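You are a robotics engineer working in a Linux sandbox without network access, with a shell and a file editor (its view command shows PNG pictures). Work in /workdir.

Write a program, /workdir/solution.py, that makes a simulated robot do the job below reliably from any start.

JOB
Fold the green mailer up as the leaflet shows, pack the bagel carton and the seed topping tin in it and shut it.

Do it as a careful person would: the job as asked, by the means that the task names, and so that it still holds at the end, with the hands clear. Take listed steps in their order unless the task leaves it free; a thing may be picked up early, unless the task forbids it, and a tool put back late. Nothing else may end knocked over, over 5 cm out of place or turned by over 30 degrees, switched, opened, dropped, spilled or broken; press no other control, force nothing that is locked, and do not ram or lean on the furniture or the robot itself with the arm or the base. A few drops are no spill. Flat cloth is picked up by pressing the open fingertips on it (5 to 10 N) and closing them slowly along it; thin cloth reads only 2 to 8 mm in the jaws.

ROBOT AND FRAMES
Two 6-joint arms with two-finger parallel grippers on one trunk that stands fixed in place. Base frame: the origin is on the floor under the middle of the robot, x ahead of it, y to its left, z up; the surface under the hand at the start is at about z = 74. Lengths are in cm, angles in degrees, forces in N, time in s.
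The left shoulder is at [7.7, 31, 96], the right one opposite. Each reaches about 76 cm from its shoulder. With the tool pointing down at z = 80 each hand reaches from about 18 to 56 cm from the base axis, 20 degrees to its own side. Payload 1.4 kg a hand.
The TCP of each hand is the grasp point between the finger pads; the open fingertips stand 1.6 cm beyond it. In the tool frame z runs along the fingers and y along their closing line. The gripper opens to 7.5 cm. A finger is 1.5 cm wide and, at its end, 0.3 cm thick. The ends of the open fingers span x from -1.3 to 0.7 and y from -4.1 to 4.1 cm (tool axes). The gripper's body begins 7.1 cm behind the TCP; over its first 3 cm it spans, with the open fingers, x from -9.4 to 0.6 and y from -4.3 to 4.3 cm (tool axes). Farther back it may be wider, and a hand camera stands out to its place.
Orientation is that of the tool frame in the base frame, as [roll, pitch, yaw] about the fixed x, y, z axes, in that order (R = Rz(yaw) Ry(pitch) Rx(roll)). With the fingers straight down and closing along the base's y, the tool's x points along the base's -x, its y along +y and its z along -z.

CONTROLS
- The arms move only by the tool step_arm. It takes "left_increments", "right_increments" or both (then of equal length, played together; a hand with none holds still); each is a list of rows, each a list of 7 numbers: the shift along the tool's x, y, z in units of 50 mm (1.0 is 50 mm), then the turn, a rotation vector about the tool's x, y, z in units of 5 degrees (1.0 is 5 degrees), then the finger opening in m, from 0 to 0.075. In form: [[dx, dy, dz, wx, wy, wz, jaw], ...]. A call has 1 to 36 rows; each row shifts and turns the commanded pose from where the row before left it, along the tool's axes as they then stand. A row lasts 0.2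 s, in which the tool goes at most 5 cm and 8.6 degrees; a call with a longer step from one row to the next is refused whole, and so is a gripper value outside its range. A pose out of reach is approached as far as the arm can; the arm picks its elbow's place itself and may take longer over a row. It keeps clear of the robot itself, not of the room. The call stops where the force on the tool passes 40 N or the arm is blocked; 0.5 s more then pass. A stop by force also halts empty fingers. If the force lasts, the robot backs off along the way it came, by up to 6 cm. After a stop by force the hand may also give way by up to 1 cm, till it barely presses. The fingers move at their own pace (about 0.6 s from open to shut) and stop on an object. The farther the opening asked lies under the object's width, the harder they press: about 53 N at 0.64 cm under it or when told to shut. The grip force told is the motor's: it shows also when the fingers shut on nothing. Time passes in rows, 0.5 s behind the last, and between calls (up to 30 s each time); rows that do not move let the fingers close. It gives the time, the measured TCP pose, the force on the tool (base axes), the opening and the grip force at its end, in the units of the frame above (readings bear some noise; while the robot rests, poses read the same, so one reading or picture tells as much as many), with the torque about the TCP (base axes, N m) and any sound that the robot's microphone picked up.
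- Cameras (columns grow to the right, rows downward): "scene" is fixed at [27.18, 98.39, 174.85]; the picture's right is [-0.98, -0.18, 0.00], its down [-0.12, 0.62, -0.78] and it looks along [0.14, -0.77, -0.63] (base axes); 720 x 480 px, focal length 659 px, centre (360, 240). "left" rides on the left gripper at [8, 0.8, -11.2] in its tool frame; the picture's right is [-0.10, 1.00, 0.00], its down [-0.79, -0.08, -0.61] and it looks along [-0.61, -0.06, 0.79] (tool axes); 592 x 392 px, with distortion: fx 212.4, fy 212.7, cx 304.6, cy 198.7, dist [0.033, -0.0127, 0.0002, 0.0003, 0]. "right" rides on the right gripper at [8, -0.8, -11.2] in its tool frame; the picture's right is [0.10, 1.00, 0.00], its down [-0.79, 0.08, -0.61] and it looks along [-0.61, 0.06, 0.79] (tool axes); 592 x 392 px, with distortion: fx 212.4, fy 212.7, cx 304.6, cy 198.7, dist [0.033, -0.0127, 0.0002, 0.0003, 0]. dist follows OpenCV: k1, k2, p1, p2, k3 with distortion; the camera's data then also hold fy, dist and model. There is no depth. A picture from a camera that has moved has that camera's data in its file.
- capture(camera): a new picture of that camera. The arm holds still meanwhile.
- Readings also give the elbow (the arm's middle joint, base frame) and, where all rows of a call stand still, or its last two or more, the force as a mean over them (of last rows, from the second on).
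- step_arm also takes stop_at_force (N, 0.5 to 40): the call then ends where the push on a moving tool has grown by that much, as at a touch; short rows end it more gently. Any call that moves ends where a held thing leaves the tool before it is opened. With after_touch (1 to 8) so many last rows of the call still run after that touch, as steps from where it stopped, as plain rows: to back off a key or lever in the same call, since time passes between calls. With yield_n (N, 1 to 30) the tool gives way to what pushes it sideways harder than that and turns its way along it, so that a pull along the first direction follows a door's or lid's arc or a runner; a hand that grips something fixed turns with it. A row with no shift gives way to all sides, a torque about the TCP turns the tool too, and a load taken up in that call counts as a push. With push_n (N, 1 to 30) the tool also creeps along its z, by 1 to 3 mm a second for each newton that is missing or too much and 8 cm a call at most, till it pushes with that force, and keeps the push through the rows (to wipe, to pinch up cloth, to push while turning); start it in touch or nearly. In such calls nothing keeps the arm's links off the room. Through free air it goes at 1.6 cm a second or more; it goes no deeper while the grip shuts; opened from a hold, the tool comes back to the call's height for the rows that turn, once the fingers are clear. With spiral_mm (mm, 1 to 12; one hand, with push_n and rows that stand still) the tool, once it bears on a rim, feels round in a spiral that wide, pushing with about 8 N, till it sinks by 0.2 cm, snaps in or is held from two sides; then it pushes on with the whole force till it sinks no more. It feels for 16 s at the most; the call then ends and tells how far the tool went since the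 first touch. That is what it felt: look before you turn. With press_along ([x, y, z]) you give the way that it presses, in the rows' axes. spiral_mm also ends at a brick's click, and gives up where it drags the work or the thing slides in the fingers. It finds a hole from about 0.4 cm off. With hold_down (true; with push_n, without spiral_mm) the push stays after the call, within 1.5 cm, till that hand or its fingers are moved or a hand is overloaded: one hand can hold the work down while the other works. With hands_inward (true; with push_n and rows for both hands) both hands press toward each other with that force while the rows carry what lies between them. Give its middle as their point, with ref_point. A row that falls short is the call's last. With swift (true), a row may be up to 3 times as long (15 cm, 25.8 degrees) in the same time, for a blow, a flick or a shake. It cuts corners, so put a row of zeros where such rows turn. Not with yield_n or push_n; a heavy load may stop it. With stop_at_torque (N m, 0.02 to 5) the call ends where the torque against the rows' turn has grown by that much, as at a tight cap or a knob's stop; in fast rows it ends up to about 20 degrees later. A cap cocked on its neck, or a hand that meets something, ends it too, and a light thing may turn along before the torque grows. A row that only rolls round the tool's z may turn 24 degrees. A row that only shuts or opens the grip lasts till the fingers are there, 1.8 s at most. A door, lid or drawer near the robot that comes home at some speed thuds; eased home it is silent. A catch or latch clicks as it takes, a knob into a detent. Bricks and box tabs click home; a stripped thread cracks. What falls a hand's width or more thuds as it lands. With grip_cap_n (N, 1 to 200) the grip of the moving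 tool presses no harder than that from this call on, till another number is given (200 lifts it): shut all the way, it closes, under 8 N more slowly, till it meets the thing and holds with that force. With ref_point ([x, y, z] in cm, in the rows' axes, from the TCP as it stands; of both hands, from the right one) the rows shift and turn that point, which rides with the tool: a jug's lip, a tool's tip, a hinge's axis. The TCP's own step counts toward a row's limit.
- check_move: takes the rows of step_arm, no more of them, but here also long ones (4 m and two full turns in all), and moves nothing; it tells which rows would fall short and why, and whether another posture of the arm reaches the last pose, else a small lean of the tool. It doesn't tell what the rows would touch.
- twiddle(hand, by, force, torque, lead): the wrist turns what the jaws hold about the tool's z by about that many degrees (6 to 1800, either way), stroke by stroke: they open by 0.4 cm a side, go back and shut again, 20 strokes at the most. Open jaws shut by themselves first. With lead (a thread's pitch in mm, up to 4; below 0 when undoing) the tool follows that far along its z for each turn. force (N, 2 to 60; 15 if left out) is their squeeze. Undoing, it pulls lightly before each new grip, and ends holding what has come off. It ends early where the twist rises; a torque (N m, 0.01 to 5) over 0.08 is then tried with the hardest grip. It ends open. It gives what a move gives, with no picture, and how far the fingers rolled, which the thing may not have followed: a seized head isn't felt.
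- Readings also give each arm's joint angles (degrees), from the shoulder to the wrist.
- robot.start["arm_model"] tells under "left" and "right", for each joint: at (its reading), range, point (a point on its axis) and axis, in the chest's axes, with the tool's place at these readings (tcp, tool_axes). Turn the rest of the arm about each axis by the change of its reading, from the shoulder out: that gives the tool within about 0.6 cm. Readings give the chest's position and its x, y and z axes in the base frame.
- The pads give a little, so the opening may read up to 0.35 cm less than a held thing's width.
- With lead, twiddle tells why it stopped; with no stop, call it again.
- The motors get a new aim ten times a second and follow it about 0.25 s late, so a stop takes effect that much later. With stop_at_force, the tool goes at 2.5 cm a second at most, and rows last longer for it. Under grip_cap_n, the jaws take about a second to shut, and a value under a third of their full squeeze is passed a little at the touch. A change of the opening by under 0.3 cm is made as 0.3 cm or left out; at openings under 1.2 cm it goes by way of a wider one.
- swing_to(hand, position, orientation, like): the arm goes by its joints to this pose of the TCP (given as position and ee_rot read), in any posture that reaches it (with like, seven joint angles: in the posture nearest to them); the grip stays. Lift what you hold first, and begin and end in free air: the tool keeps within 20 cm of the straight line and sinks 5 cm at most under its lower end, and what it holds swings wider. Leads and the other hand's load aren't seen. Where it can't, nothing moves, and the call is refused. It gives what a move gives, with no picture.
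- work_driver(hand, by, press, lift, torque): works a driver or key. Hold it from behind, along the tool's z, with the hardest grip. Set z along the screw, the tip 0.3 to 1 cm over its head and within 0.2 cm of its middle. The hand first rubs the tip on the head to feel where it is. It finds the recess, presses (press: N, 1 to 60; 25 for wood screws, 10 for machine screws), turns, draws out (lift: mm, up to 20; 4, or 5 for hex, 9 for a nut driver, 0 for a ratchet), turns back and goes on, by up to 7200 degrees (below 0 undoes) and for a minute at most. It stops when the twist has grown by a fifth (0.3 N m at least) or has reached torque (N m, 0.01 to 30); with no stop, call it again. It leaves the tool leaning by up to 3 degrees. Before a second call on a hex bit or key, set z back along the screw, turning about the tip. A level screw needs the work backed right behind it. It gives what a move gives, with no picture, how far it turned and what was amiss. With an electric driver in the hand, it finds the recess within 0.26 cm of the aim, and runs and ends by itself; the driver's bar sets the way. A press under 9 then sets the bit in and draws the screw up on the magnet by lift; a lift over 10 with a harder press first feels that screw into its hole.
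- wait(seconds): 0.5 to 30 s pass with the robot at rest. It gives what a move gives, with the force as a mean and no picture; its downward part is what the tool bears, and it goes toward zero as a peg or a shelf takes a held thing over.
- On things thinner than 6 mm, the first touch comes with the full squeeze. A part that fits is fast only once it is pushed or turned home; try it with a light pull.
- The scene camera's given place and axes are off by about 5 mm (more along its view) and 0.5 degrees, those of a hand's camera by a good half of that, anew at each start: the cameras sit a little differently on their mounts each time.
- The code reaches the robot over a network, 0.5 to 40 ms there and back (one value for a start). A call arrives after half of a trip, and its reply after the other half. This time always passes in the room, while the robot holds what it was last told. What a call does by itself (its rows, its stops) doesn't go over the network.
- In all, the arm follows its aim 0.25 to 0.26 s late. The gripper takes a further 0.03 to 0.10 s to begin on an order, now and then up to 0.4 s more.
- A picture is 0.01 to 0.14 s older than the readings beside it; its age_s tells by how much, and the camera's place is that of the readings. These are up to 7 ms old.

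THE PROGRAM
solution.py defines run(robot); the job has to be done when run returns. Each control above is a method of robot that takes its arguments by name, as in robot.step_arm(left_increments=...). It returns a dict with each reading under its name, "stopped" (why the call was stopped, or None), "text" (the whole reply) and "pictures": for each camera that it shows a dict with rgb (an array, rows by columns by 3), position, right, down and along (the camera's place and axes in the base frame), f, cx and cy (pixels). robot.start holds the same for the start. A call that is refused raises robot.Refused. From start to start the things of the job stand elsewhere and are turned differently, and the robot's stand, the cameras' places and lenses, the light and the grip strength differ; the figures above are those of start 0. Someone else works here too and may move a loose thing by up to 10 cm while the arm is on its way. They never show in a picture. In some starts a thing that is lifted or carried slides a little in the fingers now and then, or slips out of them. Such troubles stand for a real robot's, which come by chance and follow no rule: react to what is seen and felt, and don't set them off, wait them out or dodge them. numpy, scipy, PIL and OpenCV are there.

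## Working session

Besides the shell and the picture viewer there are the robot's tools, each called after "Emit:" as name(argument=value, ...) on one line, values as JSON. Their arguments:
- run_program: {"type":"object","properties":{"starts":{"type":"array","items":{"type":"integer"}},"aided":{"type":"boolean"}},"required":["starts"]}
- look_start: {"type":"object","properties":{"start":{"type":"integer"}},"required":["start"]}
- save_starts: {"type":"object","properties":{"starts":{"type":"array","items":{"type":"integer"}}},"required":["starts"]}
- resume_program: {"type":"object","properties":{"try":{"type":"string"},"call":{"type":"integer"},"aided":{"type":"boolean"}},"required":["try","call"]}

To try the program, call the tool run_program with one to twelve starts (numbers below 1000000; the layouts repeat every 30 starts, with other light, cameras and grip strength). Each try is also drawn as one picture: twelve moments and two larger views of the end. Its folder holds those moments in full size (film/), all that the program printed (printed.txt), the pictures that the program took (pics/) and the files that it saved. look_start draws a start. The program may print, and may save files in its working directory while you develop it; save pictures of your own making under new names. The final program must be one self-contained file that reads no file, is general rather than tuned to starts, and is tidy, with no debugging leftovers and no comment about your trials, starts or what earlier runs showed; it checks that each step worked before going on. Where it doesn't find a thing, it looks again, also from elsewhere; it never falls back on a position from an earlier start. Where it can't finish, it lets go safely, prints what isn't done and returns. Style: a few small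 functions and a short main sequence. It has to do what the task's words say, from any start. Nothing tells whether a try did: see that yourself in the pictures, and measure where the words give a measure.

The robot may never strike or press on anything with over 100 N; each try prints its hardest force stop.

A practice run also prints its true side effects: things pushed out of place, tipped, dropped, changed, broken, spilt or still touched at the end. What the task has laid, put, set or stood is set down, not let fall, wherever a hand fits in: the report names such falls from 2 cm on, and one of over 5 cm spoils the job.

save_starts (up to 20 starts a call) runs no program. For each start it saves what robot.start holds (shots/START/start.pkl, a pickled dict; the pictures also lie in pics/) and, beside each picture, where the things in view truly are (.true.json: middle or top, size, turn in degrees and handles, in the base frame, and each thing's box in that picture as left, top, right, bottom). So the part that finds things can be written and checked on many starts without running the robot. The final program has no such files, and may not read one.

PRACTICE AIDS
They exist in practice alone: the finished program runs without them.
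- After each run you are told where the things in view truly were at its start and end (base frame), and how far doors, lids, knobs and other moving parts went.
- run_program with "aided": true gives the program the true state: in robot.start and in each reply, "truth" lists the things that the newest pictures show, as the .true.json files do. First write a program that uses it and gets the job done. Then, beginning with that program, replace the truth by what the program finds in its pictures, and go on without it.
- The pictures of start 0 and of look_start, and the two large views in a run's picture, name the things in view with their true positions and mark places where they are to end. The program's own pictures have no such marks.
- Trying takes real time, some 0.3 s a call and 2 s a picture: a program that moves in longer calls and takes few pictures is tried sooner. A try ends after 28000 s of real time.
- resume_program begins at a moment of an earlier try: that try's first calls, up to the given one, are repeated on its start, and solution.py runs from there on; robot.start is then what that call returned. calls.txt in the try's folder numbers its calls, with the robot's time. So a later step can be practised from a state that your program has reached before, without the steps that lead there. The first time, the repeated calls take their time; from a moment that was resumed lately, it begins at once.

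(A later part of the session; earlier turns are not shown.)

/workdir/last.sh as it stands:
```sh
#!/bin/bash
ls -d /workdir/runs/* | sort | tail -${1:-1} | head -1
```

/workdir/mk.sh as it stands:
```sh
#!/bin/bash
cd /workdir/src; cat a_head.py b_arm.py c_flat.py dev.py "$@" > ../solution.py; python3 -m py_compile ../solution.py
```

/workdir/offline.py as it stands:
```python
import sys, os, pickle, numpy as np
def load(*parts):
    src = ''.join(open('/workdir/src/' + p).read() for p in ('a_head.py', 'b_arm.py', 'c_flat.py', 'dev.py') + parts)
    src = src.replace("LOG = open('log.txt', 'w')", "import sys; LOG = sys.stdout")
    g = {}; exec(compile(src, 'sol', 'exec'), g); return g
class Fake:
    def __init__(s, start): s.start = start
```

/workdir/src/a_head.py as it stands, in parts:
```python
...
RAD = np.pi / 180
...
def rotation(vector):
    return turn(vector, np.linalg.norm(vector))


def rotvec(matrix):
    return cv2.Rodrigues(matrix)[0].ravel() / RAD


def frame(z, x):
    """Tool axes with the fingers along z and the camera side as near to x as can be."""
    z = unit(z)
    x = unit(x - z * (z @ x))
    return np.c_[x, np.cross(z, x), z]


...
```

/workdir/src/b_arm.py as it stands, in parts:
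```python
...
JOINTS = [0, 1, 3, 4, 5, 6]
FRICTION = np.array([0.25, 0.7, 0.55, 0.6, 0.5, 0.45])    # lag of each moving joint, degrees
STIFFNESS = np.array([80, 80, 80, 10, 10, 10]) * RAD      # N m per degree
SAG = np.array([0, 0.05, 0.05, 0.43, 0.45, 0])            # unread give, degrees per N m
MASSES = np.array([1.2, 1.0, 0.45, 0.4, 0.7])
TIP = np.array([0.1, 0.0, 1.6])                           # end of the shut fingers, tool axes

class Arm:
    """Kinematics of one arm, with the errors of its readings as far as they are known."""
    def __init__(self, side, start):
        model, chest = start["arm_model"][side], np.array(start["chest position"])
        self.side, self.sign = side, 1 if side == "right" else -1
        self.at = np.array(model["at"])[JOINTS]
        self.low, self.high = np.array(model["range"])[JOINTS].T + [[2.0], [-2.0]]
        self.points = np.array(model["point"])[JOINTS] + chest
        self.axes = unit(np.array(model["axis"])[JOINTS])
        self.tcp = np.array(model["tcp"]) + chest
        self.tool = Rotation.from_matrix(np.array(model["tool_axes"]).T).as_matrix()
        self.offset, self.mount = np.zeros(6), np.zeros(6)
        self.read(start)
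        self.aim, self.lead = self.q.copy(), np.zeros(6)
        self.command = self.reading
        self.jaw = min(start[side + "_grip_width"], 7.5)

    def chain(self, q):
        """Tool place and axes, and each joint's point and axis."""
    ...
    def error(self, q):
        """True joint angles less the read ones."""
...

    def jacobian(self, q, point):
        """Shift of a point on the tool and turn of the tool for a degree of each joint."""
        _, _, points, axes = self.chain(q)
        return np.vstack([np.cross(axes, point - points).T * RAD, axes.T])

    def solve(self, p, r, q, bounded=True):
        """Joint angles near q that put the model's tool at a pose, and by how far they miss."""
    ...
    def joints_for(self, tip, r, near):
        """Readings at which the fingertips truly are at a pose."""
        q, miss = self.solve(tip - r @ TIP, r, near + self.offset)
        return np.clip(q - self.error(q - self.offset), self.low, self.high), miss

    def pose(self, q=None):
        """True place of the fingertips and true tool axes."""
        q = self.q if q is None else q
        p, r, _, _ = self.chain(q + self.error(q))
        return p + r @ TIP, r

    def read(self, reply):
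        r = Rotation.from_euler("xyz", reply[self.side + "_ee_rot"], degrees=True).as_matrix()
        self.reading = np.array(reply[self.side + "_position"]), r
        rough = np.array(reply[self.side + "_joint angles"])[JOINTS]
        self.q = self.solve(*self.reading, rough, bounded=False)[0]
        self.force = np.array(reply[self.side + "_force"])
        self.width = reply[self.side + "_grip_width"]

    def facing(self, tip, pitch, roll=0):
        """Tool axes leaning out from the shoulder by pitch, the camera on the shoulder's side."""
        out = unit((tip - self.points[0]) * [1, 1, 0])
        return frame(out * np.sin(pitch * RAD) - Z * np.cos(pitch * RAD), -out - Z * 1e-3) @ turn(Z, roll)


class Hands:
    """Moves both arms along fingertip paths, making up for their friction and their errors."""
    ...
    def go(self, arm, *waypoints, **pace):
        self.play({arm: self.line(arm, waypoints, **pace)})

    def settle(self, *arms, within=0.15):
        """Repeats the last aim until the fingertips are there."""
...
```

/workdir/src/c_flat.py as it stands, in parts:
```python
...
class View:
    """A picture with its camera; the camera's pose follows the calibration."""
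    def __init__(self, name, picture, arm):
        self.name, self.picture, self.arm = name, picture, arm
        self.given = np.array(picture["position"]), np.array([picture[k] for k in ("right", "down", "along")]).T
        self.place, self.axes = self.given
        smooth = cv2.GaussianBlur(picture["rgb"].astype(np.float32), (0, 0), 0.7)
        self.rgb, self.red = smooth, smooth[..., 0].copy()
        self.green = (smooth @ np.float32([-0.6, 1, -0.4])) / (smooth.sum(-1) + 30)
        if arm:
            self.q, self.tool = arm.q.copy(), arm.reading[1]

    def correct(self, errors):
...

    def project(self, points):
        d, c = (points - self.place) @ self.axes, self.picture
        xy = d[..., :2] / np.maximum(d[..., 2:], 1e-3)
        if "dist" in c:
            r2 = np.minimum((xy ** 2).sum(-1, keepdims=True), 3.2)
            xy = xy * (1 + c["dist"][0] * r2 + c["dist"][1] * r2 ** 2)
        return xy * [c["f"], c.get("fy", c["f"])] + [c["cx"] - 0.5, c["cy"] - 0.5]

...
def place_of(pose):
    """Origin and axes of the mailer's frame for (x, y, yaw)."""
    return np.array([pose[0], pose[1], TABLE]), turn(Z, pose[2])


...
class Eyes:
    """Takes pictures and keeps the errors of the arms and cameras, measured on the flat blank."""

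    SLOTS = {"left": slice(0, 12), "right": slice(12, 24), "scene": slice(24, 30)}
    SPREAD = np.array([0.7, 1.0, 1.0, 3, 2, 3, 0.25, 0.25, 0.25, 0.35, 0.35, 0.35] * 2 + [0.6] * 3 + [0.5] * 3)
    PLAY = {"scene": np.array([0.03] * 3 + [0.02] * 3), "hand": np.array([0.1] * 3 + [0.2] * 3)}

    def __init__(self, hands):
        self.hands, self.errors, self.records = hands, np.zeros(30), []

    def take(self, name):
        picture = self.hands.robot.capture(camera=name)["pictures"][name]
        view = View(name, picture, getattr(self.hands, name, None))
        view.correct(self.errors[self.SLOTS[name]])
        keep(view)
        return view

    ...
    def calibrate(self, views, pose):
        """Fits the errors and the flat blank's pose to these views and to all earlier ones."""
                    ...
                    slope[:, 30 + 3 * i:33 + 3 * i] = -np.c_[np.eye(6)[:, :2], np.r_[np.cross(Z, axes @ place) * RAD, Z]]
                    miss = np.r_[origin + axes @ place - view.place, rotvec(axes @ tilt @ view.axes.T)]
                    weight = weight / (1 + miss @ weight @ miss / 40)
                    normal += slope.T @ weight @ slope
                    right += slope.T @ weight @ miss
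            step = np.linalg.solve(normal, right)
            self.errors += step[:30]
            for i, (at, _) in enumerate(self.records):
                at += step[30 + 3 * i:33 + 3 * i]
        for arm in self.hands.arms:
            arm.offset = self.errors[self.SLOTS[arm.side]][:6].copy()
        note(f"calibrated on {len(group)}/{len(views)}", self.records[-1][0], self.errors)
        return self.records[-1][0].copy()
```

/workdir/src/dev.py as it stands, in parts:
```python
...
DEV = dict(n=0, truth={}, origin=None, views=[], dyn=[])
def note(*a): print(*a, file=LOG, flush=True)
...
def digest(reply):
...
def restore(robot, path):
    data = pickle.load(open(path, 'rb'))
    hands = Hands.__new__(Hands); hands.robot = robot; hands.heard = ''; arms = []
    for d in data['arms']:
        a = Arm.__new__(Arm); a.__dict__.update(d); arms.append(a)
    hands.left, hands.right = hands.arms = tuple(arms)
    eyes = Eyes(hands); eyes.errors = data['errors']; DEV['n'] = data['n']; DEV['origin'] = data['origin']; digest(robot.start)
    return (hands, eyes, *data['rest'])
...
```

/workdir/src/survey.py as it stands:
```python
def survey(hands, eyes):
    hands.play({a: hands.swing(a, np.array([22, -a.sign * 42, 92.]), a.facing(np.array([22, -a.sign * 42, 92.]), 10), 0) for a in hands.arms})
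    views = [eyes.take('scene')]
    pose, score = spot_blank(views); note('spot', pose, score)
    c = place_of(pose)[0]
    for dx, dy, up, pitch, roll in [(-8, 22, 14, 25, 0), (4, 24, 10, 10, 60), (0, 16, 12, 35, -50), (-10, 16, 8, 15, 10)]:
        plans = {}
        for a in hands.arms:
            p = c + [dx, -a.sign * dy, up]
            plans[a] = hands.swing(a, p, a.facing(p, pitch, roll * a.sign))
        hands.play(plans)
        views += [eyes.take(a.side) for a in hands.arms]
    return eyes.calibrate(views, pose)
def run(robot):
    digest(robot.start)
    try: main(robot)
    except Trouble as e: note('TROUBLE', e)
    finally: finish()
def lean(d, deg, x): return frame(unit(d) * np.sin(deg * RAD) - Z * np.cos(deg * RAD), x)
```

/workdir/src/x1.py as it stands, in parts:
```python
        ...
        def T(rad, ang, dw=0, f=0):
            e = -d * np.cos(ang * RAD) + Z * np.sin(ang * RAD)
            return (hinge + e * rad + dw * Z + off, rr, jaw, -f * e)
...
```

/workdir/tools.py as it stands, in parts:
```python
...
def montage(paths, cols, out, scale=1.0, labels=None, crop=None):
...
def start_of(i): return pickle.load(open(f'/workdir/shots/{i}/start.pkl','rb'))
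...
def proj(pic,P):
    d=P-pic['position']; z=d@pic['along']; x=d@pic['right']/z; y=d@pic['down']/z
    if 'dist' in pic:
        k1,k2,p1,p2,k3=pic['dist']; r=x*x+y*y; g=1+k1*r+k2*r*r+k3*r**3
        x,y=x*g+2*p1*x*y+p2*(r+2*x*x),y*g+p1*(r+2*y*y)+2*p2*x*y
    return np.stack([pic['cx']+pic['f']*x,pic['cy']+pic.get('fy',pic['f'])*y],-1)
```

```bash
cd /workdir && cat > t_cal7.py <<'EOF'
from offline import *
G=load(); globals().update(G)
from scipy.optimize import least_squares
data=pickle.load(open('tmp/pnp.pkl','rb'))
for x in data:
    a=Arm.__new__(Arm); a.__dict__.update(x['arm']); x['arm']=a
groups=[(st,side) for st in (1,21,4) for side in ('left','right')]
DD=[[x for x in data if (x['st'],x['side'])==g] for g in groups]
S0=np.array([0,.05,.05,.43,.45,0])
def res1(z,c,D,raw=False):
    o=[]; e=z[:12]; oo,ax=place_of(D[0]['pose']+[0,0,z[12]])
    for x in D:
        p,r=x['arm'].chain(x['q']+e[:6]+(S0+c[:6])*x['tq']+c[6:12]*x['dq'])[:2]
        cp=p+r@(x['cp']+e[6:9])+z[13:16]; cr=r@rotation(e[9:])@x['cr']
        m=np.r_[oo+ax@x['p']-cp, rotvec(ax@x['r']@cr.T)]
        o.append(m if raw else x['L'].T@m)
    if raw: return np.array(o)
    return np.r_[np.concatenate(o),e/Eyes.SPREAD[:12],z[12]/.3,z[13:]/3]
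Zs=np.zeros((6,16)); c=np.zeros(12)
for it in range(5):
    rows=[];rs=[]
    for i,D in enumerate(DD):
        r=res1(Zs[i],c,D); J=np.zeros((len(r),96+12))
        for k in range(16): z=Zs[i].copy(); z[k]+=1e-3; J[:,16*i+k]=(res1(z,c,D)-r)/1e-3
        for k in range(12): z=c.copy(); z[k]+=1e-3; J[:,96+k]=(res1(Zs[i],z,D)-r)/1e-3
        w=1/np.sqrt(1+r**2/9) if it>1 else np.ones(len(r))
        rows.append(J*w[:,None]); rs.append(r*w)
    J=np.vstack(rows+[np.c_[np.zeros((12,96)),np.eye(12)]]); r=np.r_[np.concatenate(rs),c]
    s=np.linalg.lstsq(J,-r,rcond=None)[0]; Zs+=s[:96].reshape(6,16); c+=s[96:]
print('sag',S0+c[:6],'back',c[6:], 'sd',np.sqrt(np.diag(np.linalg.inv(J.T@J)))[96:])
for g,z,D in zip(groups,Zs,DD):
    print(g,z,'rms',np.sqrt((res1(z,c,D,True)**2).mean(0)))
G['SAG'][:]=S0+c[:6]
for P in [(25,30,80),(35,30,80),(35,15,80),(35,0,78),(45,15,80),(30,20,90),(40,25,85)]:
    o=[]
    for g,z,D in zip(groups,Zs,DD):
        a=D[0]['arm']; p=np.array(P,float)*[1,-a.sign,1]
        q,_=a.solve(p,frame(-Z,-X),np.array([0,30,90,40,90,0.])); a.offset=z[:6]
        o.append((a.chain(q+a.error(q))[0]+z[13:]-p)*[1,-a.sign,1])
    o=np.array(o); print(P,'mean',o.mean(0),'sd',o.std(0))
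EOF
time python3 t_cal7.py
```

```text
sag [-0.    0.05  0.07  0.35  0.32  0.81] back [-0.16 -0.04 -0.   -0.04 -0.07 -0.09] sd [1.   0.01 0.03 0.07 0.12 0.86 0.01 0.01 0.01 0.01 0.01 0.01]
(1, 'left') [ 0.48 -0.64  0.05  1.68  1.6  -0.61 -0.04 -0.13 -0.15 -0.07  0.18  0.06  0.09  1.   -0.08 -0.31] rms [0.04 0.04 0.04 0.1  0.06 0.08]
(1, 'right') [-0.83 -0.31 -0.66 -3.74 -1.37 -2.66 -0.07 -0.25  0.04  0.22 -0.27  0.07  0.15 -1.89  0.21  0.14] rms [0.06 0.08 0.04 0.14 0.11 0.15]
(21, 'left') [ 0.02 -0.89 -0.08 -1.45  1.43 -0.05  0.01  0.01  0.05 -0.03 -0.1   0.    0.02 -0.64 -0.21 -0.1 ] rms [0.12 0.11 0.03 0.18 0.16 0.16]
(21, 'right') [ 0.38 -0.79  0.26  3.96  1.34 -3.1   0.44 -0.02 -0.22 -0.08  0.28 -0.04 -0.07  1.83  0.32 -0.34] rms [0.04 0.06 0.04 0.11 0.1  0.13]
(4, 'left') [-0.12 -0.4  -0.33  0.03 -0.62 -4.43 -0.07  0.08  0.62 -0.09  0.05  0.01 -0.02  0.22 -0.05 -0.2 ] rms [0.05 0.05 0.05 0.17 0.16 0.17]
(4, 'right') [-0.33 -0.46 -0.5  -2.67 -0.41  2.48 -0.42 -0.12  0.45 -0.07 -0.35  0.09  0.07 -1.29 -0.08 -0.  ] rms [0.06 0.08 0.06 0.15 0.11 0.15]
(25, 30, 80) mean [ 0.09  0.1  -0.03] sd [0.12 0.15 0.07]
(35, 30, 80) mean [ 0.03  0.11 -0.05] sd [0.12 0.09 0.09]
(35, 15, 80) mean [ 0.06  0.05 -0.07] sd [0.16 0.55 0.09]
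(35, 0, 78) mean [ 0.05  0.03 -0.14] sd [0.33 0.82 0.11]
(45, 15, 80) mean [ 0.01  0.09 -0.15] sd [0.13 0.38 0.1 ]
(30, 20, 90) mean [ 0.02  0.07 -0.06] sd [0.15 0.49 0.09]
(40, 25, 85) mean [ 0.    0.11 -0.09] sd [0.12 0.19 0.09]
real	0m2.233s
user	0m2.877s
sys	0m0.064s
```

```bash
cd /workdir && cat > t_cal8.py <<'EOF'
from offline import *
G=load(); globals().update(G)
data=pickle.load(open('tmp/pnp.pkl','rb'))
for x in data:
    a=Arm.__new__(Arm); a.__dict__.update(x['arm']); x['arm']=a
groups=[(st,side) for st in (1,21,4) for side in ('left','right')]
DD=[[x for x in data if (x['st'],x['side'])==g] for g in groups]
def res1(z,c,D,raw=False):
    o=[]; e=z[:12]; oo,ax=place_of(D[0]['pose']+[0,0,z[12]]); a=D[0]['arm']
    G['SAG'][:]=c[:6]; a.offset=e[:6]; qr=c[12:18]
    shift=a.chain(qr)[0]-a.chain(qr+a.error(qr))[0]+c[18:21]*[1,-a.sign,1]+z[13:16]
    for x in D:
        p,r=a.chain(x['q']+e[:6]+c[:6]*x['tq']+c[6:12]*x['dq'])[:2]
        cp=p+r@(x['cp']+e[6:9])+shift; cr=r@rotation(e[9:])@x['cr']
        m=np.r_[oo+ax@x['p']-cp, rotvec(ax@x['r']@cr.T)]
        o.append(m if raw else x['L'].T@m)
    if raw: return np.array(o)
    return np.r_[np.concatenate(o),e/Eyes.SPREAD[:12],z[12]/.3,z[13:]/.04]
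a=DD[0][0]['arm']; qr,_=a.solve(np.array([33,30,80.]),frame(-Z,-X),np.array([0,30,90,40,90,0.])); print(qr)
c0=np.r_[[0,.05,.05,.43,.45,0],np.zeros(6),qr,np.zeros(3)]; sig=np.r_[[.01,.1,.1,.3,.3,.01],[.3]*6,[3,20,20,20,1,1],[.1]*3]
Zs=np.zeros((6,16)); c=c0.copy(); n=len(c)
for it in range(7):
    rows=[];rs=[]
    for i,D in enumerate(DD):
        r=res1(Zs[i],c,D); J=np.zeros((len(r),96+n))
        for k in range(16): z=Zs[i].copy(); z[k]+=1e-3; J[:,16*i+k]=(res1(z,c,D)-r)/1e-3
        for k in range(n): z=c.copy(); z[k]+=1e-3; J[:,96+k]=(res1(Zs[i],z,D)-r)/1e-3
        w=1/np.sqrt(1+r**2/9) if it>1 else np.ones(len(r))
        rows.append(J*w[:,None]); rs.append(r*w)
    J=np.vstack(rows+[np.c_[np.zeros((n,96)),np.diag(1/sig)]]); r=np.r_[np.concatenate(rs),(c-c0)/sig]
    s=np.linalg.lstsq(J,-r,rcond=None)[0]; Zs+=s[:96].reshape(6,16); c+=s[96:]
print(c,'\nsd',np.sqrt(np.diag(np.linalg.inv(J.T@J)))[96:]); print(a.chain(c[12:18])[:2])
for g,z,D in zip(groups,Zs,DD):
    print(g,z,'rms',np.sqrt((res1(z,c,D,True)**2).mean(0)))
EOF
time python3 t_cal8.py
```

```text
[ -0.    22.68 121.46  35.86  90.    -0.  ]
[  0.     0.05   0.07   0.36   0.35   0.    -0.16  -0.04   0.    -0.04  -0.07  -0.09  -1.95  28.38 119.24  31.4   90.    -0.01   0.03   0.1   -0.04] 
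sd [ 0.01  0.01  0.03  0.07  0.11  0.01  0.01  0.01  0.01  0.01  0.01  0.01  1.57 10.95 10.94 13.07  1.    1.    0.07  0.03  0.04]
(array([34.73, 30.98, 77.66]), array([[-1.  , -0.03,  0.02],
       [-0.03,  1.  ,  0.  ],
       [-0.02,  0.  , -1.  ]]))
(1, 'left') [ 0.38 -0.77  0.26  1.6   1.59 -0.55 -0.04 -0.11 -0.1  -0.08  0.18  0.15  0.17  0.    0.02 -0.02] rms [0.04 0.05 0.04 0.1  0.07 0.08]
(1, 'right') [-0.73 -0.32 -0.74 -3.67 -1.36 -2.63 -0.07 -0.26 -0.    0.23 -0.27  0.04  0.25 -0.   -0.    0.01] rms [0.06 0.08 0.04 0.14 0.11 0.15]
(21, 'left') [ 0.07 -1.05  0.09 -1.47  1.42  0.11  0.    0.06 -0.02 -0.03 -0.1   0.17 -0.04 -0.    0.03  0.01] rms [0.11 0.11 0.03 0.18 0.16 0.16]
(21, 'right') [ 0.46 -0.76  0.05  4.11  1.34 -3.14  0.44 -0.01 -0.3  -0.08  0.29  0.    0.02 -0.    0.01  0.02] rms [0.04 0.05 0.04 0.11 0.1  0.13]
(4, 'left') [-0.37 -0.49 -0.12 -0.08 -0.63 -4.43 -0.07  0.09  0.71 -0.09  0.04  0.05  0.2   0.    0.01 -0.02] rms [0.06 0.05 0.05 0.17 0.16 0.18]
(4, 'right') [-0.28 -0.44 -0.58 -2.64 -0.41  2.26 -0.43 -0.07  0.49 -0.08 -0.34  0.29  0.13  0.01  0.04 -0.  ] rms [0.07 0.08 0.07 0.15 0.11 0.15]
real	0m4.623s
user	0m5.457s
sys	0m0.059s
```

```bash
cd /workdir && python3 - <<'EOF'
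import re
p='src/b_arm.py'; s=open(p).read()
s=s.replace("""FRICTION = np.array([0.25, 0.7, 0.55, 0.6, 0.5, 0.45])    # lag of each moving joint, degrees
""","""FRICTION = np.array([0.4, 0.72, 0.55, 0.62, 0.55, 0.5])    # lag of each moving joint, degrees
BACKLASH = np.array([0.16, 0.04, 0, 0.04, 0.07, 0.09])    # the unread part of that lag
""")
s=s.replace("SAG = np.array([0, 0.05, 0.05, 0.43, 0.45, 0]) ","SAG = np.array([0, 0.05, 0.07, 0.36, 0.35, 0]) ")
s=s.replace("""TIP = np.array""","""HOME = np.array([0, 28, 119, 31, 90, 0.0])                # posture in which the read position is right
USUAL_OFFSET = np.array([0, -0.6, -0.1, 0, 0, 0])
TIP = np.array""")
s=s.replace("""        self.offset, self.mount = np.zeros(6), np.zeros(6)
        self.read(start)
        self.aim, self.lead = self.q.copy(), np.zeros(6)
        self.command = self.reading
""","""        self.lead = np.zeros(6)
        self.correct(np.zeros(6))
        self.read(start)
        self.aim, self.command = self.q.copy(), self.reading
""")
s=s.replace("""    def jacobian(self""","""    def correct(self, offset):
        self.offset = USUAL_OFFSET + offset
        self.shift = self.chain(HOME)[0] - self.chain(HOME + self.error(HOME))[0]

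    def jacobian(self""")
s=s.replace("q, miss = self.solve(tip - r @ TIP, r,","q, miss = self.solve(tip - r @ TIP - self.shift, r,")
s=s.replace("return p + r @ TIP, r","return p + r @ TIP + self.shift, r")
s=s.replace("self.q = self.solve(*self.reading, rough, bounded=False)[0]","self.q = self.solve(*self.reading, rough, bounded=False)[0] - BACKLASH * np.sign(self.lead)")
open(p,'w').write(s)
p='src/c_flat.py'; s=open(p).read()
a=s.index("        if arm:\n            self.q, self.tool"); b=s.index("    def project(self")
s=s[:a]+'''        if arm:
            p, r = arm.reading
            self.q, self.given = arm.q.copy(), (r.T @ (self.place - p) - TIP, r.T @ self.axes)

    def correct(self, errors):
        """Places the camera by the shift and turn of its mount; gives how all the errors move it."""
        place, axes = self.given[0] + errors[-6:-3], rotation(errors[-3:]) @ self.given[1]
        if not self.arm:
            self.place, self.axes = place, axes
            return np.eye(6)
        arm = self.arm
        tip, r = arm.pose(self.q)
        self.place, self.axes = tip + r @ place, r @ axes
        joints = arm.jacobian(self.q + arm.offset, self.place - arm.shift)
        joints[:3] -= arm.jacobian(HOME, arm.chain(HOME)[0])[:3]
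        return np.hstack([joints, np.kron(np.eye(2), r)])

'''+s[b:]
s=s.replace("SPREAD = np.array([0.7, 1.0, 1.0, 3, 2, 3, 0.25, 0.25, 0.25,","SPREAD = np.array([0.5, 0.5, 0.5, 3, 2, 3, 0.3, 0.3, 0.3,")
s=s.replace('"hand": np.array([0.1] * 3 + [0.2] * 3)','"hand": np.array([0.06] * 3 + [0.13] * 3)')
s=s.replace("""                at += step[30 + 3 * i:33 + 3 * i]
        for arm in self.hands.arms:
            arm.offset = self.errors[self.SLOTS[arm.side]][:6].copy()
""","""                at += step[30 + 3 * i:33 + 3 * i]
            for arm in self.hands.arms:
                arm.correct(self.errors[self.SLOTS[arm.side]][:6])
""")
open(p,'w').write(s)
EOF
cat > t_cal.py <<'EOF'
from offline import *
globals().update(load())
for st in (21,4,1):
  for sub in (slice(0,3),slice(3,6),slice(6,9),slice(0,16)):
    d = pickle.load(open(f'runs/006_start{st}/cal.pkl','rb'))
    hands = Hands(Fake(d['start'])); eyes = Eyes(hands); views=[]; prev={}
    for e in d['D']:
        a = getattr(hands, e['h']); a.reading = e['pose']; q = a.solve(*e['pose'], np.array(e['q'])[JOINTS], bounded=False)[0]
        a.q = q - BACKLASH*np.sign(q-prev.get(e['h'],q)); prev[e['h']]=q
        v = View(e['h'], e['pic'], a); v.correct(np.zeros(12)); views.append(v)
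    m=[t for t in d['truth'] if t['name']=='green mailer'][0]
    pose = np.array([*m['centre'][:2], m['yaw']]); print(pose)
    p = eyes.calibrate(views[:16][sub]+views[16:][sub], pose)
data = pickle.load(open('runs/008_start1/cal.pkl','rb'))
data['errors'] = eyes.errors
for a,b in zip(data['arms'],hands.arms): a['offset'] = b.offset; a['shift']=b.shift
data['rest'] = (p,); data['origin']=p
pickle.dump(data, open('tmp/good1.pkl','wb'))
EOF
python3 t_cal.py | cut -c1-200
```

```text
[ 36.9   1.4 -62. ]
calibrated on 6/6 [ 36.99   1.41 -61.96] [-0.24 -0.42  0.45 -1.63  1.29 -0.09  0.14  0.08 -0.05 -0.12 -0.28  0.06  0.29 -0.27  0.35  4.18  1.42 -3.15  0.49 -0.07 -0.31 -0.13  0.08 -0.11  0.    0.    0
[ 36.9   1.4 -62. ]
calibrated on 6/6 [ 37.09   1.4  -62.04] [-0.03  0.16  0.21 -1.91  1.55 -0.17 -0.    0.2  -0.01  0.03 -0.16 -0.01  0.29 -0.15  0.16  4.23  1.32 -3.13  0.49 -0.13 -0.18  0.08  0.15 -0.06  0.    0.    0
[ 36.9   1.4 -62. ]
calibrated on 6/6 [ 37.04   1.42 -61.83] [-0.32 -0.31  0.13 -1.39  1.4  -0.13  0.06  0.12 -0.04 -0.02 -0.26  0.03  0.31 -0.19  0.31  4.15  1.1  -3.33  0.41 -0.07 -0.22  0.05 -0.   -0.1   0.    0.    0
[ 36.9   1.4 -62. ]
calibrated on 32/32 [ 36.95   1.39 -61.99] [-0.04 -0.58  0.46 -1.57  1.41  0.21 -0.    0.12 -0.04 -0.03 -0.12  0.32  0.41 -0.29  0.49  3.96  1.3  -2.77  0.47 -0.12 -0.29 -0.05  0.23 -0.41  0.    0.   
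[  43.9   -7.9 -110. ]
calibrated on 6/6 [  43.75   -7.96 -109.62] [ 0.27 -0.06  0.32 -0.29 -0.11 -3.7  -0.03  0.17  0.68 -0.    0.02  0.03  0.11 -0.06  0.1  -3.05 -0.39  2.7  -0.39 -0.17  0.43 -0.11 -0.34  0.08  0.    0.  
[  43.9   -7.9 -110. ]
calibrated on 6/6 [  43.72   -7.97 -109.67] [ 0.08  0.39  0.1  -0.31 -0.15 -4.01  0.09  0.1   0.74  0.15 -0.13  0.   -0.14  0.01  0.01 -2.97 -0.59  2.47 -0.38 -0.05  0.37  0.07 -0.28  0.08  0.    0.  
[  43.9   -7.9 -110. ]
calibrated on 6/6 [  43.9    -8.06 -109.7 ] [-0.34  0.13  0.01 -0.16 -0.62 -4.24 -0.06  0.04  0.79 -0.11  0.07  0.02 -0.14 -0.   -0.2  -2.57 -0.53  2.41 -0.41 -0.13  0.52  0.04 -0.48  0.1   0.    0.  
[  43.9   -7.9 -110. ]
calibrated on 32/32 [  43.87   -7.99 -109.83] [-0.33  0.01  0.12 -0.12 -0.64 -4.33 -0.06  0.11  0.77 -0.11  0.03  0.14 -0.2   0.03 -0.19 -2.78 -0.4   2.61 -0.43 -0.15  0.47 -0.08 -0.35 -0.02  0.    0.
[ 37.5  -7.  -91. ]
calibrated on 6/6 [ 37.47  -7.08 -90.85] [ 0.28 -0.2   0.22  1.87  1.54 -0.66  0.05 -0.09 -0.06 -0.12  0.05  0.06 -0.16  0.02 -0.04 -4.1  -0.94 -2.04 -0.11 -0.41 -0.05  0.08 -0.22  0.07  0.    0.    0
[ 37.5  -7.  -91. ]
calibrated on 6/6 [ 37.49  -7.09 -90.75] [ 0.36  0.08  0.06  1.94  1.65 -0.53  0.05 -0.1   0.   -0.09 -0.07  0.06 -0.44 -0.    0.1  -4.18 -1.24 -2.39 -0.08 -0.31 -0.03  0.25 -0.1   0.04  0.    0.    0
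[ 37.5  -7.  -91. ]
calibrated on 6/6 [ 37.52  -7.13 -90.78] [ 0.09 -0.04 -0.01  1.85  1.48 -0.86  0.04 -0.11 -0.04 -0.09  0.06  0.06 -0.38  0.09 -0.08 -3.95 -1.37 -2.31 -0.13 -0.3  -0.02  0.4  -0.28  0.05  0.    0.    0
[ 37.5  -7.  -91. ]
calibrated on 32/32 [ 37.53  -7.08 -90.81] [ 0.34 -0.28  0.54  1.55  1.57 -0.41 -0.04 -0.07 -0.04 -0.1   0.16  0.3  -0.76  0.14 -0.27 -3.88 -1.34 -2.37 -0.06 -0.35 -0.05  0.22 -0.28 -0.2   0.    0.   
```

```bash
cd /workdir && cat > src/x1.py <<'EOF'
def main(robot):
    hands, eyes, pose = restore(robot, '/workdir/tmp/good1.pkl'); L, R = hands.arms
    o, ax = place_of(pose); W = lambda u, v, w: o + ax @ [u, v, w]; U, V = ax[:, 0], ax[:, 1]
    rl = L.facing(W(-6, 3, 0), 35)
    hands.go(L, (W(-8, 3.5, 4), rl), (W(-8, 3.5, 1), rl), (W(-8, 3.5, 0.0), rl))
    hands.go(L, *[(W(-8, 3.5, 0.3), rl, 0, -f * Z) for f in (5, 10, 15)])
    for name, hinge, d, size, xdir, lam, F in [('ear', W(9.0, -8.4, 0), -U, 5.25, -V, 5, 8), ('front', W(7.5, -5.65, 0), V, 6.3, U, 5, 10)]:
        note('----', name)
        rr = lean(d, lam, xdir); jaw = 7
        off = rr[:, 1] * (jaw / 2) * np.sign(rr[2, 1])
        def T(rad, ang, dw=0, f=0):
            e = -d * np.cos(ang * RAD) + Z * np.sin(ang * RAD)
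            return (hinge + e * rad + dw * Z + off, rr, jaw, -f * e)
        hands.go(R, (R.pose()[0] + 4 * Z, R.pose()[1]), T(size + 0.8, 0, 5), T(size + 0.8, 0, 1.2)); hands.settle(R)
        hands.go(R, T(size + 0.8, 0, 0.6), T(size + 0.8, 0, 0.2), T(size + 0.8, 0, -0.2))
        hands.go(R, T(size + 0.4, 0, -0.2), T(size, 0, -0.2), T(size, 0, -0.2, F / 2), T(size, 0, -0.2, F))
        for angs in ((3, 6, 10), (15, 20), (27, 35), (45, 55), (65, 75), (85, 95)):
            hands.go(R, *[T(size, a, 0, F) for a in angs])
            note('   rad,ang', np.hypot((R.pose()[0] - off - hinge) @ d, (R.pose()[0] - off - hinge)[2]).round(2), np.degrees(np.arctan2((R.pose()[0] - off - hinge)[2], -(R.pose()[0] - off - hinge) @ d)).round())
            if angs[0] == 15: eyes.take('right')
        hands.go(R, T(size + 2, 95, 0), T(size + 4, 95, 0))
        eyes.take('right')
        r = robot.wait(seconds=5); DEV['n'] += 1; note('wait', digest(r))
EOF
./mk.sh survey.py x1.py
```

```text
(no output)
```

Emit:
resume_program(try="008_start1", call=16, aided=true)

```text
start 1: the program ran to its end; ended at 60 s after 33 calls; force stops 0; side effects: post box is still touched; picture: runs/012_start1/film.png
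truly, at the start (base frame, cm): green mailer middle [37.5, -7.0, 74.1], turned -91.0 degrees; bagel carton middle [49.2, 28.5, 75.1], turned 33.0 degrees; green mailer inside top [37.9, -7.0, 74.3], turned -91.0 degrees; seed topping tin middle [47.7, -26.5, 74.8], turned -11.0 degrees; green mailer right inner wall middle [37.3, -26.4, 74.1], turned to 0.0 degrees (shut 90.0, open 0.0); green mailer right wall top middle [37.3, -23.0, 74.1], turned to 0.0 degrees (shut 90.0, open 0.0); green mailer right front ear middle [28.7, -18.4, 74.1], turned to -0.0 degrees (shut 90.0, open 0.0); green mailer left inner wall middle [37.7, 12.4, 74.1], turned to 0.0 degrees (shut 90.0, open 0.0); green mailer right outer wall middle [37.3, -19.5, 74.1], turned to -0.0 degrees (shut 90.0, open 0.0); green mailer left wall top middle [37.7, 9.0, 74.1], turned to 0.0 degrees (shut 90.0, open 0.0); green mailer right back ear middle [46.0, -18.6, 74.1], turned to 0.0 degrees (shut 90.0, open 0.0)
truly, at the end (base frame, cm): green mailer middle [39.8, -7.3, 74.1], turned -78.0 degrees; bagel carton middle [49.2, 28.5, 75.1], turned 33.0 degrees; green mailer inside top [40.2, -7.2, 74.3], turned -78.0 degrees; seed topping tin middle [52.0, -25.9, 74.8], turned -17.0 degrees; green mailer left outer wall middle [37.3, 4.9, 74.2], turned to 0.0 degrees (shut 90.0, open 0.0); green mailer left back ear middle [46.0, 5.7, 74.2], turned to 0.0 degrees (shut 90.0, open 0.0); green mailer left wall top middle [36.6, 8.4, 74.2], turned to -0.0 degrees (shut 90.0, open 0.0); green mailer back wall middle [48.4, -5.5, 74.1], turned to 0.0 degrees (shut 90.0, open 0.0); green mailer left inner wall middle [35.9, 11.7, 74.2], turned to -0.0 degrees (shut 90.0, open 0.0); green mailer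 left front ear middle [29.0, 2.2, 74.2], turned to 0.0 degrees (shut 90.0, open 0.0); green mailer right front ear middle [33.6, -20.3, 74.6], turned to 9.6 degrees (shut 90.0, open 0.0); green mailer front wall middle [31.2, -9.1, 74.2], turned to -0.0 degrees (shut 90.0, open 0.0); green mailer right outer wall middle [42.3, -19.5, 74.2], turned to 0.0 degrees (shut 90.0, open 0.0); green mailer left lid wing middle [54.8, 6.5, 74.2], turned to 0.0 degrees (shut 90.0, open 0.0); green mailer right wall top middle [43.0, -23.0, 74.2], turned to -0.0 degrees (shut 90.0, open 0.0); green mailer lid middle [56.9, -3.8, 74.1], turned to -0.0 degrees (shut 90.0, open 0.0)
truly, parts that move: green mailer right inner wall turns from 90 (shut) to 0 (open) degrees: 0 at the start, 0 to 0 on the way, 0 at the end; green mailer right wall top turns from 90 (shut) to 0 (open) degrees: 0 at the start, 0 to 0 on the way, -0 at the end; green mailer right front ear turns from 90 (shut) to 0 (open) degrees: -0 at the start, -0 to 30.5 on the way, 9.6 at the end; green mailer left inner wall turns from 90 (shut) to 0 (open) degrees: 0 at the start, 0 to 0 on the way, -0 at the end; green mailer right outer wall turns from 90 (shut) to 0 (open) degrees: -0 at the start, -0 to -0 on the way, 0 at the end; green mailer left wall top turns from 90 (shut) to 0 (open) degrees: 0 at the start, 0 to 0 on the way, -0 at the end; green mailer right back ear turns from 90 (shut) to 0 (open) degrees: 0 at the start, 0 to 0 on the way, 0 at the end; green mailer left outer wall turns from 90 (shut) to 0 (open) degrees: -0 at the start, -0 to -0 on the way, 0 at the end
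```

```bash
cd /workdir && cat $(./last.sh)/log.txt | cut -c1-200
```

```text
17 t20 L(-8.0 3.6 0.7) e(0.0 0.1 0.7) F(0 1 3) j0.0 M(37.5 -7.0 -91)  
18 t21 L(-8.1 3.2 0.3) e(-0.1 -0.3 -0.0) F(-1 -2 16) j0.0 M(37.5 -7.0 -91)  
---- ear
19 t23 R(11.4 -8.5 1.4) e(-0.2 -0.1 -0.1) F(1 -2 3) j7.0 M(37.5 -7.0 -91)  
20 t24 R(11.5 -8.5 1.3) e(-0.1 -0.1 -0.2) F(-0 1 -2) j7.0 M(37.5 -7.0 -91)  
21 t24 R(11.5 -8.6 1.5) e(-0.0 -0.2 -0.0) F(-1 0 -1) j7.0 M(37.5 -7.0 -91)  
22 t25 R(11.4 -8.1 1.6) e(-0.1 0.3 0.1) F(-1 2 -3) j7.0 M(37.5 -7.0 -91)  
23 t26 R(11.5 -8.5 0.2) e(-0.0 -0.1 0.1) F(3 -2 6) j7.0 M(37.5 -7.0 -91)  
24 t28 R(9.9 -8.8 0.4) e(-0.9 -0.4 0.3) F(6 -1 0) j7.1 M(37.3 -6.9 -92)  
25 t29 R(9.8 -9.0 1.2) e(-0.9 -0.6 -0.0) F(5 -3 -4) j7.0 M(37.3 -6.8 -93) rfe=9  
   rad,ang 4.38 12.0
26 t30 R(9.6 -9.0 1.9) e(-0.9 -0.6 -0.2) F(5 -1 -2) j7.0 M(37.2 -6.8 -93) rfe=17  
   rad,ang 4.39 22.0
28 t31 R(9.1 -9.0 3.0) e(-0.7 -0.6 -0.3) F(6 -6 -1) j7.0 M(37.2 -6.8 -93) rfe=30  
   rad,ang 4.51 37.0
29 t32 R(7.3 -7.9 4.2) e(-1.2 0.5 -0.4) F(1 -1 -1) j7.0 M(37.2 -6.8 -93) rfe=10  
   rad,ang 4.27 65.0
30 t33 R(6.5 -7.8 4.5) e(-0.4 0.6 -0.8) F(3 -3 0) j7.0 M(37.2 -6.8 -93) rfe=10  
   rad,ang 4.34 77.0
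31 t34 R(6.3 -8.4 4.3) e(1.2 0.0 -1.3) F(3 -4 -0) j7.0 M(37.2 -6.8 -93) rfe=10  
   rad,ang 4.04 79.0
32 t34 R(4.8 -8.2 9.4) e(0.1 0.2 -0.1) F(1 1 -2) j7.0 M(37.2 -6.8 -93) rfe=10  
wait M(37.2 -6.8 -93) rfe=10
---- front
35 t44 R(7.5 -9.3 1.7) e(-0.0 -0.0 0.2) F(1 2 3) j7.0 M(37.2 -6.8 -93) rfe=10  
36 t44 R(7.2 -9.0 1.6) e(-0.3 0.3 0.1) F(1 1 0) j7.0 M(37.2 -6.8 -93) rfe=10  
37 t45 R(7.4 -9.2 1.5) e(-0.1 0.1 -0.0) F(-3 3 -2) j7.0 M(37.2 -6.8 -93) rfe=10  
38 t46 R(7.7 -9.3 0.3) e(0.2 -0.1 0.2) F(-1 -1 4) j7.0 M(37.2 -6.8 -93) rfe=10  
39 t48 R(7.3 -4.7 1.1) e(-0.2 3.8 1.0) F(3 -8 5) j7.0 M(39.8 -7.3 -78) rfe=10  
40 t49 R(5.0 -1.9 3.4) e(-2.5 6.4 2.0) F(-1 -0 -4) j7.0 M(39.8 -7.3 -78) rfe=10  
   rad,ang 3.12 94.0
41 t50 R(5.6 -2.1 4.1) e(-1.9 6.0 1.6) F(-1 -0 -3) j7.0 M(39.8 -7.3 -78) rfe=10  
   rad,ang 3.75 91.0
43 t51 R(5.8 -2.2 4.8) e(-1.7 5.1 0.9) F(-2 0 -4) j7.0 M(39.8 -7.3 -78) rfe=10  
   rad,ang 4.48 90.0
44 t52 R(6.2 -2.6 5.4) e(-1.3 3.2 -0.0) F(2 -3 1) j7.0 M(39.8 -7.3 -78) rfe=10  
   rad,ang 5.16 85.0
45 t53 R(7.0 -3.1 5.1) e(-0.5 0.7 -1.3) F(4 -6 1) j7.0 M(39.8 -7.3 -78) rfe=10  
   rad,ang 4.87 79.0
46 t54 R(7.9 -3.5 4.7) e(0.4 -1.8 -1.9) F(-0 -2 -0) j7.0 M(39.8 -7.3 -78) rfe=10  
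   rad,ang 4.57 73.0
47 t55 R(7.5 -1.4 10.5) e(-0.0 -0.1 -0.1) F(-1 -1 -3) j7.0 M(39.8 -7.3 -78) rfe=10  
wait M(39.8 -7.3 -78) rfe=10
```

```bash
cd /workdir && cat > src/x1.py <<'EOF'
def main(robot):
    hands, eyes, pose = restore(robot, '/workdir/tmp/good1.pkl'); L, R = hands.arms
    o, ax = place_of(pose); W = lambda u, v, w: o + ax @ [u, v, w]; U, V = ax[:, 0], ax[:, 1]
    rl = frame(L.facing(W(-6, 0, 0), 30)[:, 2], -U)
    rl = frame(-Z * np.cos(.5) + U * np.sin(.5), -U)
    hands.go(L, (W(-7, -1, 4), rl, 7), (W(-7, -1, 1), rl), (W(-7, -1, 0.0), rl))
    hands.go(L, *[(W(-7, -1, 0.3), rl, 7, -f * Z) for f in (5, 10, 15, 20)])
    for name, hinge, d, size, xdir, lam, F in [('ear', W(9.0, -8.4, 0), -U, 5.25, -V, 15, 7)]:
        note('----', name)
        rr = lean(d, lam, xdir); jaw = 7
        off = rr[:, 1] * (jaw / 2) * np.sign(rr[2, 1])
        def T(rad, ang, dw=0, f=0):
            e = -d * np.cos(ang * RAD) + Z * np.sin(ang * RAD)
            return (hinge + e * rad + dw * Z + off, rr, jaw, -f * e)
        hands.go(R, (R.pose()[0] + 4 * Z, R.pose()[1]), T(size + 0.8, 0, 5), T(size + 0.8, 0, 1.2))
        hands.go(R, T(size + 0.8, 0, 0.6), T(size + 0.8, 0, 0.2), T(size + 0.8, 0, -0.2))
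        hands.go(R, T(size + 0.4, 0, -0.2), T(size, 0, -0.2), T(size, 0, -0.2, F / 2), T(size, 0, -0.2, F))
        for angs in ((3, 6, 10), (15, 20), (27, 35), (45, 55)):
            hands.go(R, *[T(size, a, 0, F) for a in angs])
        hands.go(R, T(size + 2, 55, 0), T(size + 2, 20))
        rr = lean(d, 40, xdir); off = rr[:, 1] * (jaw / 2) * np.sign(rr[2, 1])
        hands.go(R, T(size + 1.5, 10), T(size + 1.2, 0, 0.1))
        hands.go(R, T(size + 0.4, 0, 0.1), T(size - 0.4, 0, 0.1), T(size - 0.8, 5), T(size - 1.2, 15), T(size - 1.5, 30))
        for top in (45, 60, 90, 120, 150):
            hands.go(R, *[T(size - 1.5, a) for a in np.linspace(top - 30, top, 3)])
            hands.go(R, *[T(size - 1.2, a) for a in np.linspace(top, max(top - 70, 5), 4)])
            if top == 90:
                for k in (5, 20):
                    r = robot.wait(seconds=k); DEV['n'] += 1; note('wait', digest(r))
        eyes.take('right')
        for k in (5, 20):
            r = robot.wait(seconds=k); DEV['n'] += 1; note('wait', digest(r))
EOF
./mk.sh survey.py x1.py
```

```text
(no output)
```

Emit:
resume_program(try="008_start1", call=16, aided=true)

```text
start 1: the program ran to its end; ended at 99 s after 27 calls; force stops 0; side effects: post box is still touched; post box right front ear is still touched; picture: runs/013_start1/film.png
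truly, at the start (base frame, cm): green mailer middle [37.5, -7.0, 74.1], turned -91.0 degrees; bagel carton middle [49.2, 28.5, 75.1], turned 33.0 degrees; green mailer inside top [37.9, -7.0, 74.3], turned -91.0 degrees; seed topping tin middle [47.7, -26.5, 74.8], turned -11.0 degrees; green mailer right inner wall middle [37.3, -26.4, 74.1], turned to 0.0 degrees (shut 90.0, open 0.0); green mailer right wall top middle [37.3, -23.0, 74.1], turned to 0.0 degrees (shut 90.0, open 0.0); green mailer right front ear middle [28.7, -18.4, 74.1], turned to -0.0 degrees (shut 90.0, open 0.0); green mailer left inner wall middle [37.7, 12.4, 74.1], turned to 0.0 degrees (shut 90.0, open 0.0); green mailer right outer wall middle [37.3, -19.5, 74.1], turned to -0.0 degrees (shut 90.0, open 0.0); green mailer left wall top middle [37.7, 9.0, 74.1], turned to 0.0 degrees (shut 90.0, open 0.0); green mailer right back ear middle [46.0, -18.6, 74.1], turned to 0.0 degrees (shut 90.0, open 0.0)
truly, at the end (base frame, cm): green mailer middle [37.5, -7.0, 74.1], turned -91.0 degrees; bagel carton middle [49.2, 28.5, 75.1], turned 33.0 degrees; green mailer inside top [37.9, -7.0, 74.3], turned -91.0 degrees; seed topping tin middle [47.7, -26.5, 74.8], turned -11.0 degrees; green mailer left outer wall middle [37.7, 5.5, 74.2], turned to 0.0 degrees (shut 90.0, open 0.0); green mailer right front ear middle [28.7, -16.3, 76.6], turned to 80.7 degrees (shut 90.0, open 0.0); green mailer left wall top middle [37.7, 9.0, 74.2], turned to -0.0 degrees (shut 90.0, open 0.0); green mailer left front ear middle [29.0, 4.6, 74.2], turned to 0.0 degrees (shut 90.0, open 0.0); green mailer left back ear middle [46.3, 4.4, 74.2], turned to 0.0 degrees (shut 90.0, open 0.0); green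 mailer front wall middle [28.7, -6.9, 74.2], turned to 0.0 degrees (shut 90.0, open 0.0); green mailer left inner wall middle [37.8, 12.4, 74.2], turned to -0.0 degrees (shut 90.0, open 0.0); green mailer right outer wall middle [37.4, -19.5, 74.2], turned to -0.0 degrees (shut 90.0, open 0.0); green mailer back wall middle [46.3, -7.1, 74.1], turned to 0.0 degrees (shut 90.0, open 0.0); green mailer right wall top middle [37.3, -23.0, 74.1], turned to 0.0 degrees (shut 90.0, open 0.0); green mailer right inner wall middle [37.3, -26.4, 74.1], turned to -0.0 degrees (shut 90.0, open 0.0); green mailer left lid wing middle [55.1, 3.3, 74.2], turned to 0.0 degrees (shut 90.0, open 0.0)
truly, parts that move: green mailer right inner wall turns from 90 (shut) to 0 (open) degrees: 0 at the start, 0 to 0 on the way, -0 at the end; green mailer right wall top turns from 90 (shut) to 0 (open) degrees: 0 at the start, 0 to 0 on the way, 0 at the end; green mailer right front ear turns from 90 (shut) to 0 (open) degrees: -0 at the start, -0 to 153.5 on the way, 80.7 at the end; green mailer left inner wall turns from 90 (shut) to 0 (open) degrees: 0 at the start, 0 to 0 on the way, -0 at the end; green mailer right outer wall turns from 90 (shut) to 0 (open) degrees: -0 at the start, -0 to -0 on the way, -0 at the end; green mailer left wall top turns from 90 (shut) to 0 (open) degrees: 0 at the start, 0 to 0 on the way, -0 at the end; green mailer right back ear turns from 90 (shut) to 0 (open) degrees: 0 at the start, 0 to 0 on the way, 0 at the end; green mailer left outer wall turns from 90 (shut) to 0 (open) degrees: -0 at the start, -0 to -0 on the way, 0 at the end
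```

```bash
cd /workdir && cat $(./last.sh)/log.txt | cut -c1-200
```

```text
17 t21 L(-7.1 -1.2 0.6) e(-0.1 -0.1 0.6) F(-2 -3 6) j7.0 M(37.5 -7.0 -91)  
18 t22 L(-7.4 -1.4 0.2) e(-0.4 -0.4 -0.1) F(-1 -1 24) j7.0 M(37.5 -7.0 -91)  
---- ear
19 t24 R(11.6 -8.4 2.1) e(-0.1 -0.0 0.0) F(-0 1 3) j7.0 M(37.5 -7.0 -91)  
20 t25 R(11.6 -8.5 0.9) e(-0.1 -0.1 0.2) F(1 1 5) j7.0 M(37.5 -7.0 -91)  
21 t26 R(10.4 -8.3 1.0) e(-0.4 0.1 0.3) F(8 -3 2) j7.1 M(37.5 -7.0 -91)  
22 t28 R(10.4 -8.3 1.8) e(-0.4 0.1 0.0) F(6 3 -4) j7.0 M(37.5 -7.0 -91) rfe=9  
23 t28 R(10.2 -8.3 2.6) e(-0.3 0.1 -0.1) F(5 1 -2) j7.0 M(37.5 -7.0 -91) rfe=18  
24 t29 R(8.5 -8.1 4.0) e(-1.4 0.4 0.1) F(1 1 -2) j7.0 M(37.5 -7.0 -91) rfe=5  
25 t30 R(7.5 -7.8 4.9) e(-1.2 0.6 -0.3) F(1 -1 -2) j7.0 M(37.5 -7.0 -91) rfe=5  
26 t31 R(12.3 -8.5 3.3) e(-0.1 -0.1 -0.1) F(-3 1 1) j7.0 M(37.5 -7.0 -91) rfe=5  
27 t33 R(12.7 -8.6 2.3) e(-0.1 -0.2 -0.0) F(0 0 2) j7.0 M(37.5 -7.0 -91) rfe=5  
28 t34 R(10.1 -8.6 3.6) e(0.5 -0.2 -0.6) F(3 2 -3) j7.0 M(37.5 -7.0 -91) rfe=27  
29 t36 R(9.4 -8.6 4.6) e(0.4 -0.2 -0.3) F(3 1 -5) j7.0 M(37.5 -7.0 -91) rfe=41  
30 t37 R(10.5 -8.6 2.5) e(0.1 -0.2 -0.1) F(-1 0 1) j7.0 M(37.5 -7.0 -91) rfe=18  
31 t38 R(8.5 -8.5 5.2) e(0.3 -0.1 -0.3) F(3 1 -3) j7.0 M(37.5 -7.0 -91) fw=1 rfe=53  
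32 t40 R(10.4 -8.6 2.3) e(0.0 -0.2 -0.3) F(-1 0 3) j7.0 M(37.5 -7.0 -91) fw=1 rfe=24  
33 t41 R(6.6 -8.4 5.8) e(0.3 0.0 -0.2) F(3 3 -2) j7.0 M(37.5 -7.0 -91) fw=1 rfe=84  
34 t42 R(10.2 -8.6 3.4) e(0.1 -0.2 -0.2) F(-1 -2 3) j7.0 M(37.5 -7.0 -91) fw=1 rfe=40  
wait M(37.5 -7.0 -91) fw=1 rfe=40
wait M(37.5 -7.0 -91) fw=1 rfe=40
37 t69 R(4.8 -8.5 5.3) e(0.3 -0.1 -0.2) F(2 1 2) j7.0 M(37.5 -7.0 -91) rfe=116  
38 t70 R(8.9 -8.4 5.2) e(-0.0 0.0 -0.1) F(-3 -4 1) j7.0 M(37.5 -7.0 -91) rfe=58  
39 t72 R(3.2 -8.4 4.0) e(0.1 -0.0 -0.2) F(2 2 3) j7.0 M(37.5 -7.0 -91) rfe=154  
40 t73 R(7.0 -8.5 6.2) e(-0.0 -0.1 -0.1) F(-2 -3 -2) j7.0 M(37.5 -7.0 -91) rfe=81  
wait M(37.5 -7.0 -91) rfe=81
wait M(37.5 -7.0 -91) rfe=81
```

```bash
cd /workdir && cat > t_plan.py <<'EOF'
from tools import *
ims=[]
for i in range(30):
    s=start_of(i); S=2.0
    xs=np.arange(100,10,-1/S); ys=np.arange(65,-65,-1/S)
    Yg,Xg=np.meshgrid(ys,xs); P=np.stack([Xg,Yg,np.full_like(Xg,74)],-1)
    p=s['pictures']['scene']; p={k:(np.array(v) if isinstance(v,list) else v) for k,v in p.items()}
    uv=proj(p,P).astype(np.float32)
    im=cv2.remap(p['rgb'][:,:,::-1],uv[...,0],uv[...,1],cv2.INTER_LINEAR)
    im=np.clip(im*1.25,0,255).astype(np.uint8)
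    for x in (27,70): im[int((100-x)*S),::3]=(0,0,255)
    ims.append(im)
montage(ims,6,'tmp/plan.png',labels=list(range(30)))
EOF
python3 t_plan.py
```

```text
(no output)
```

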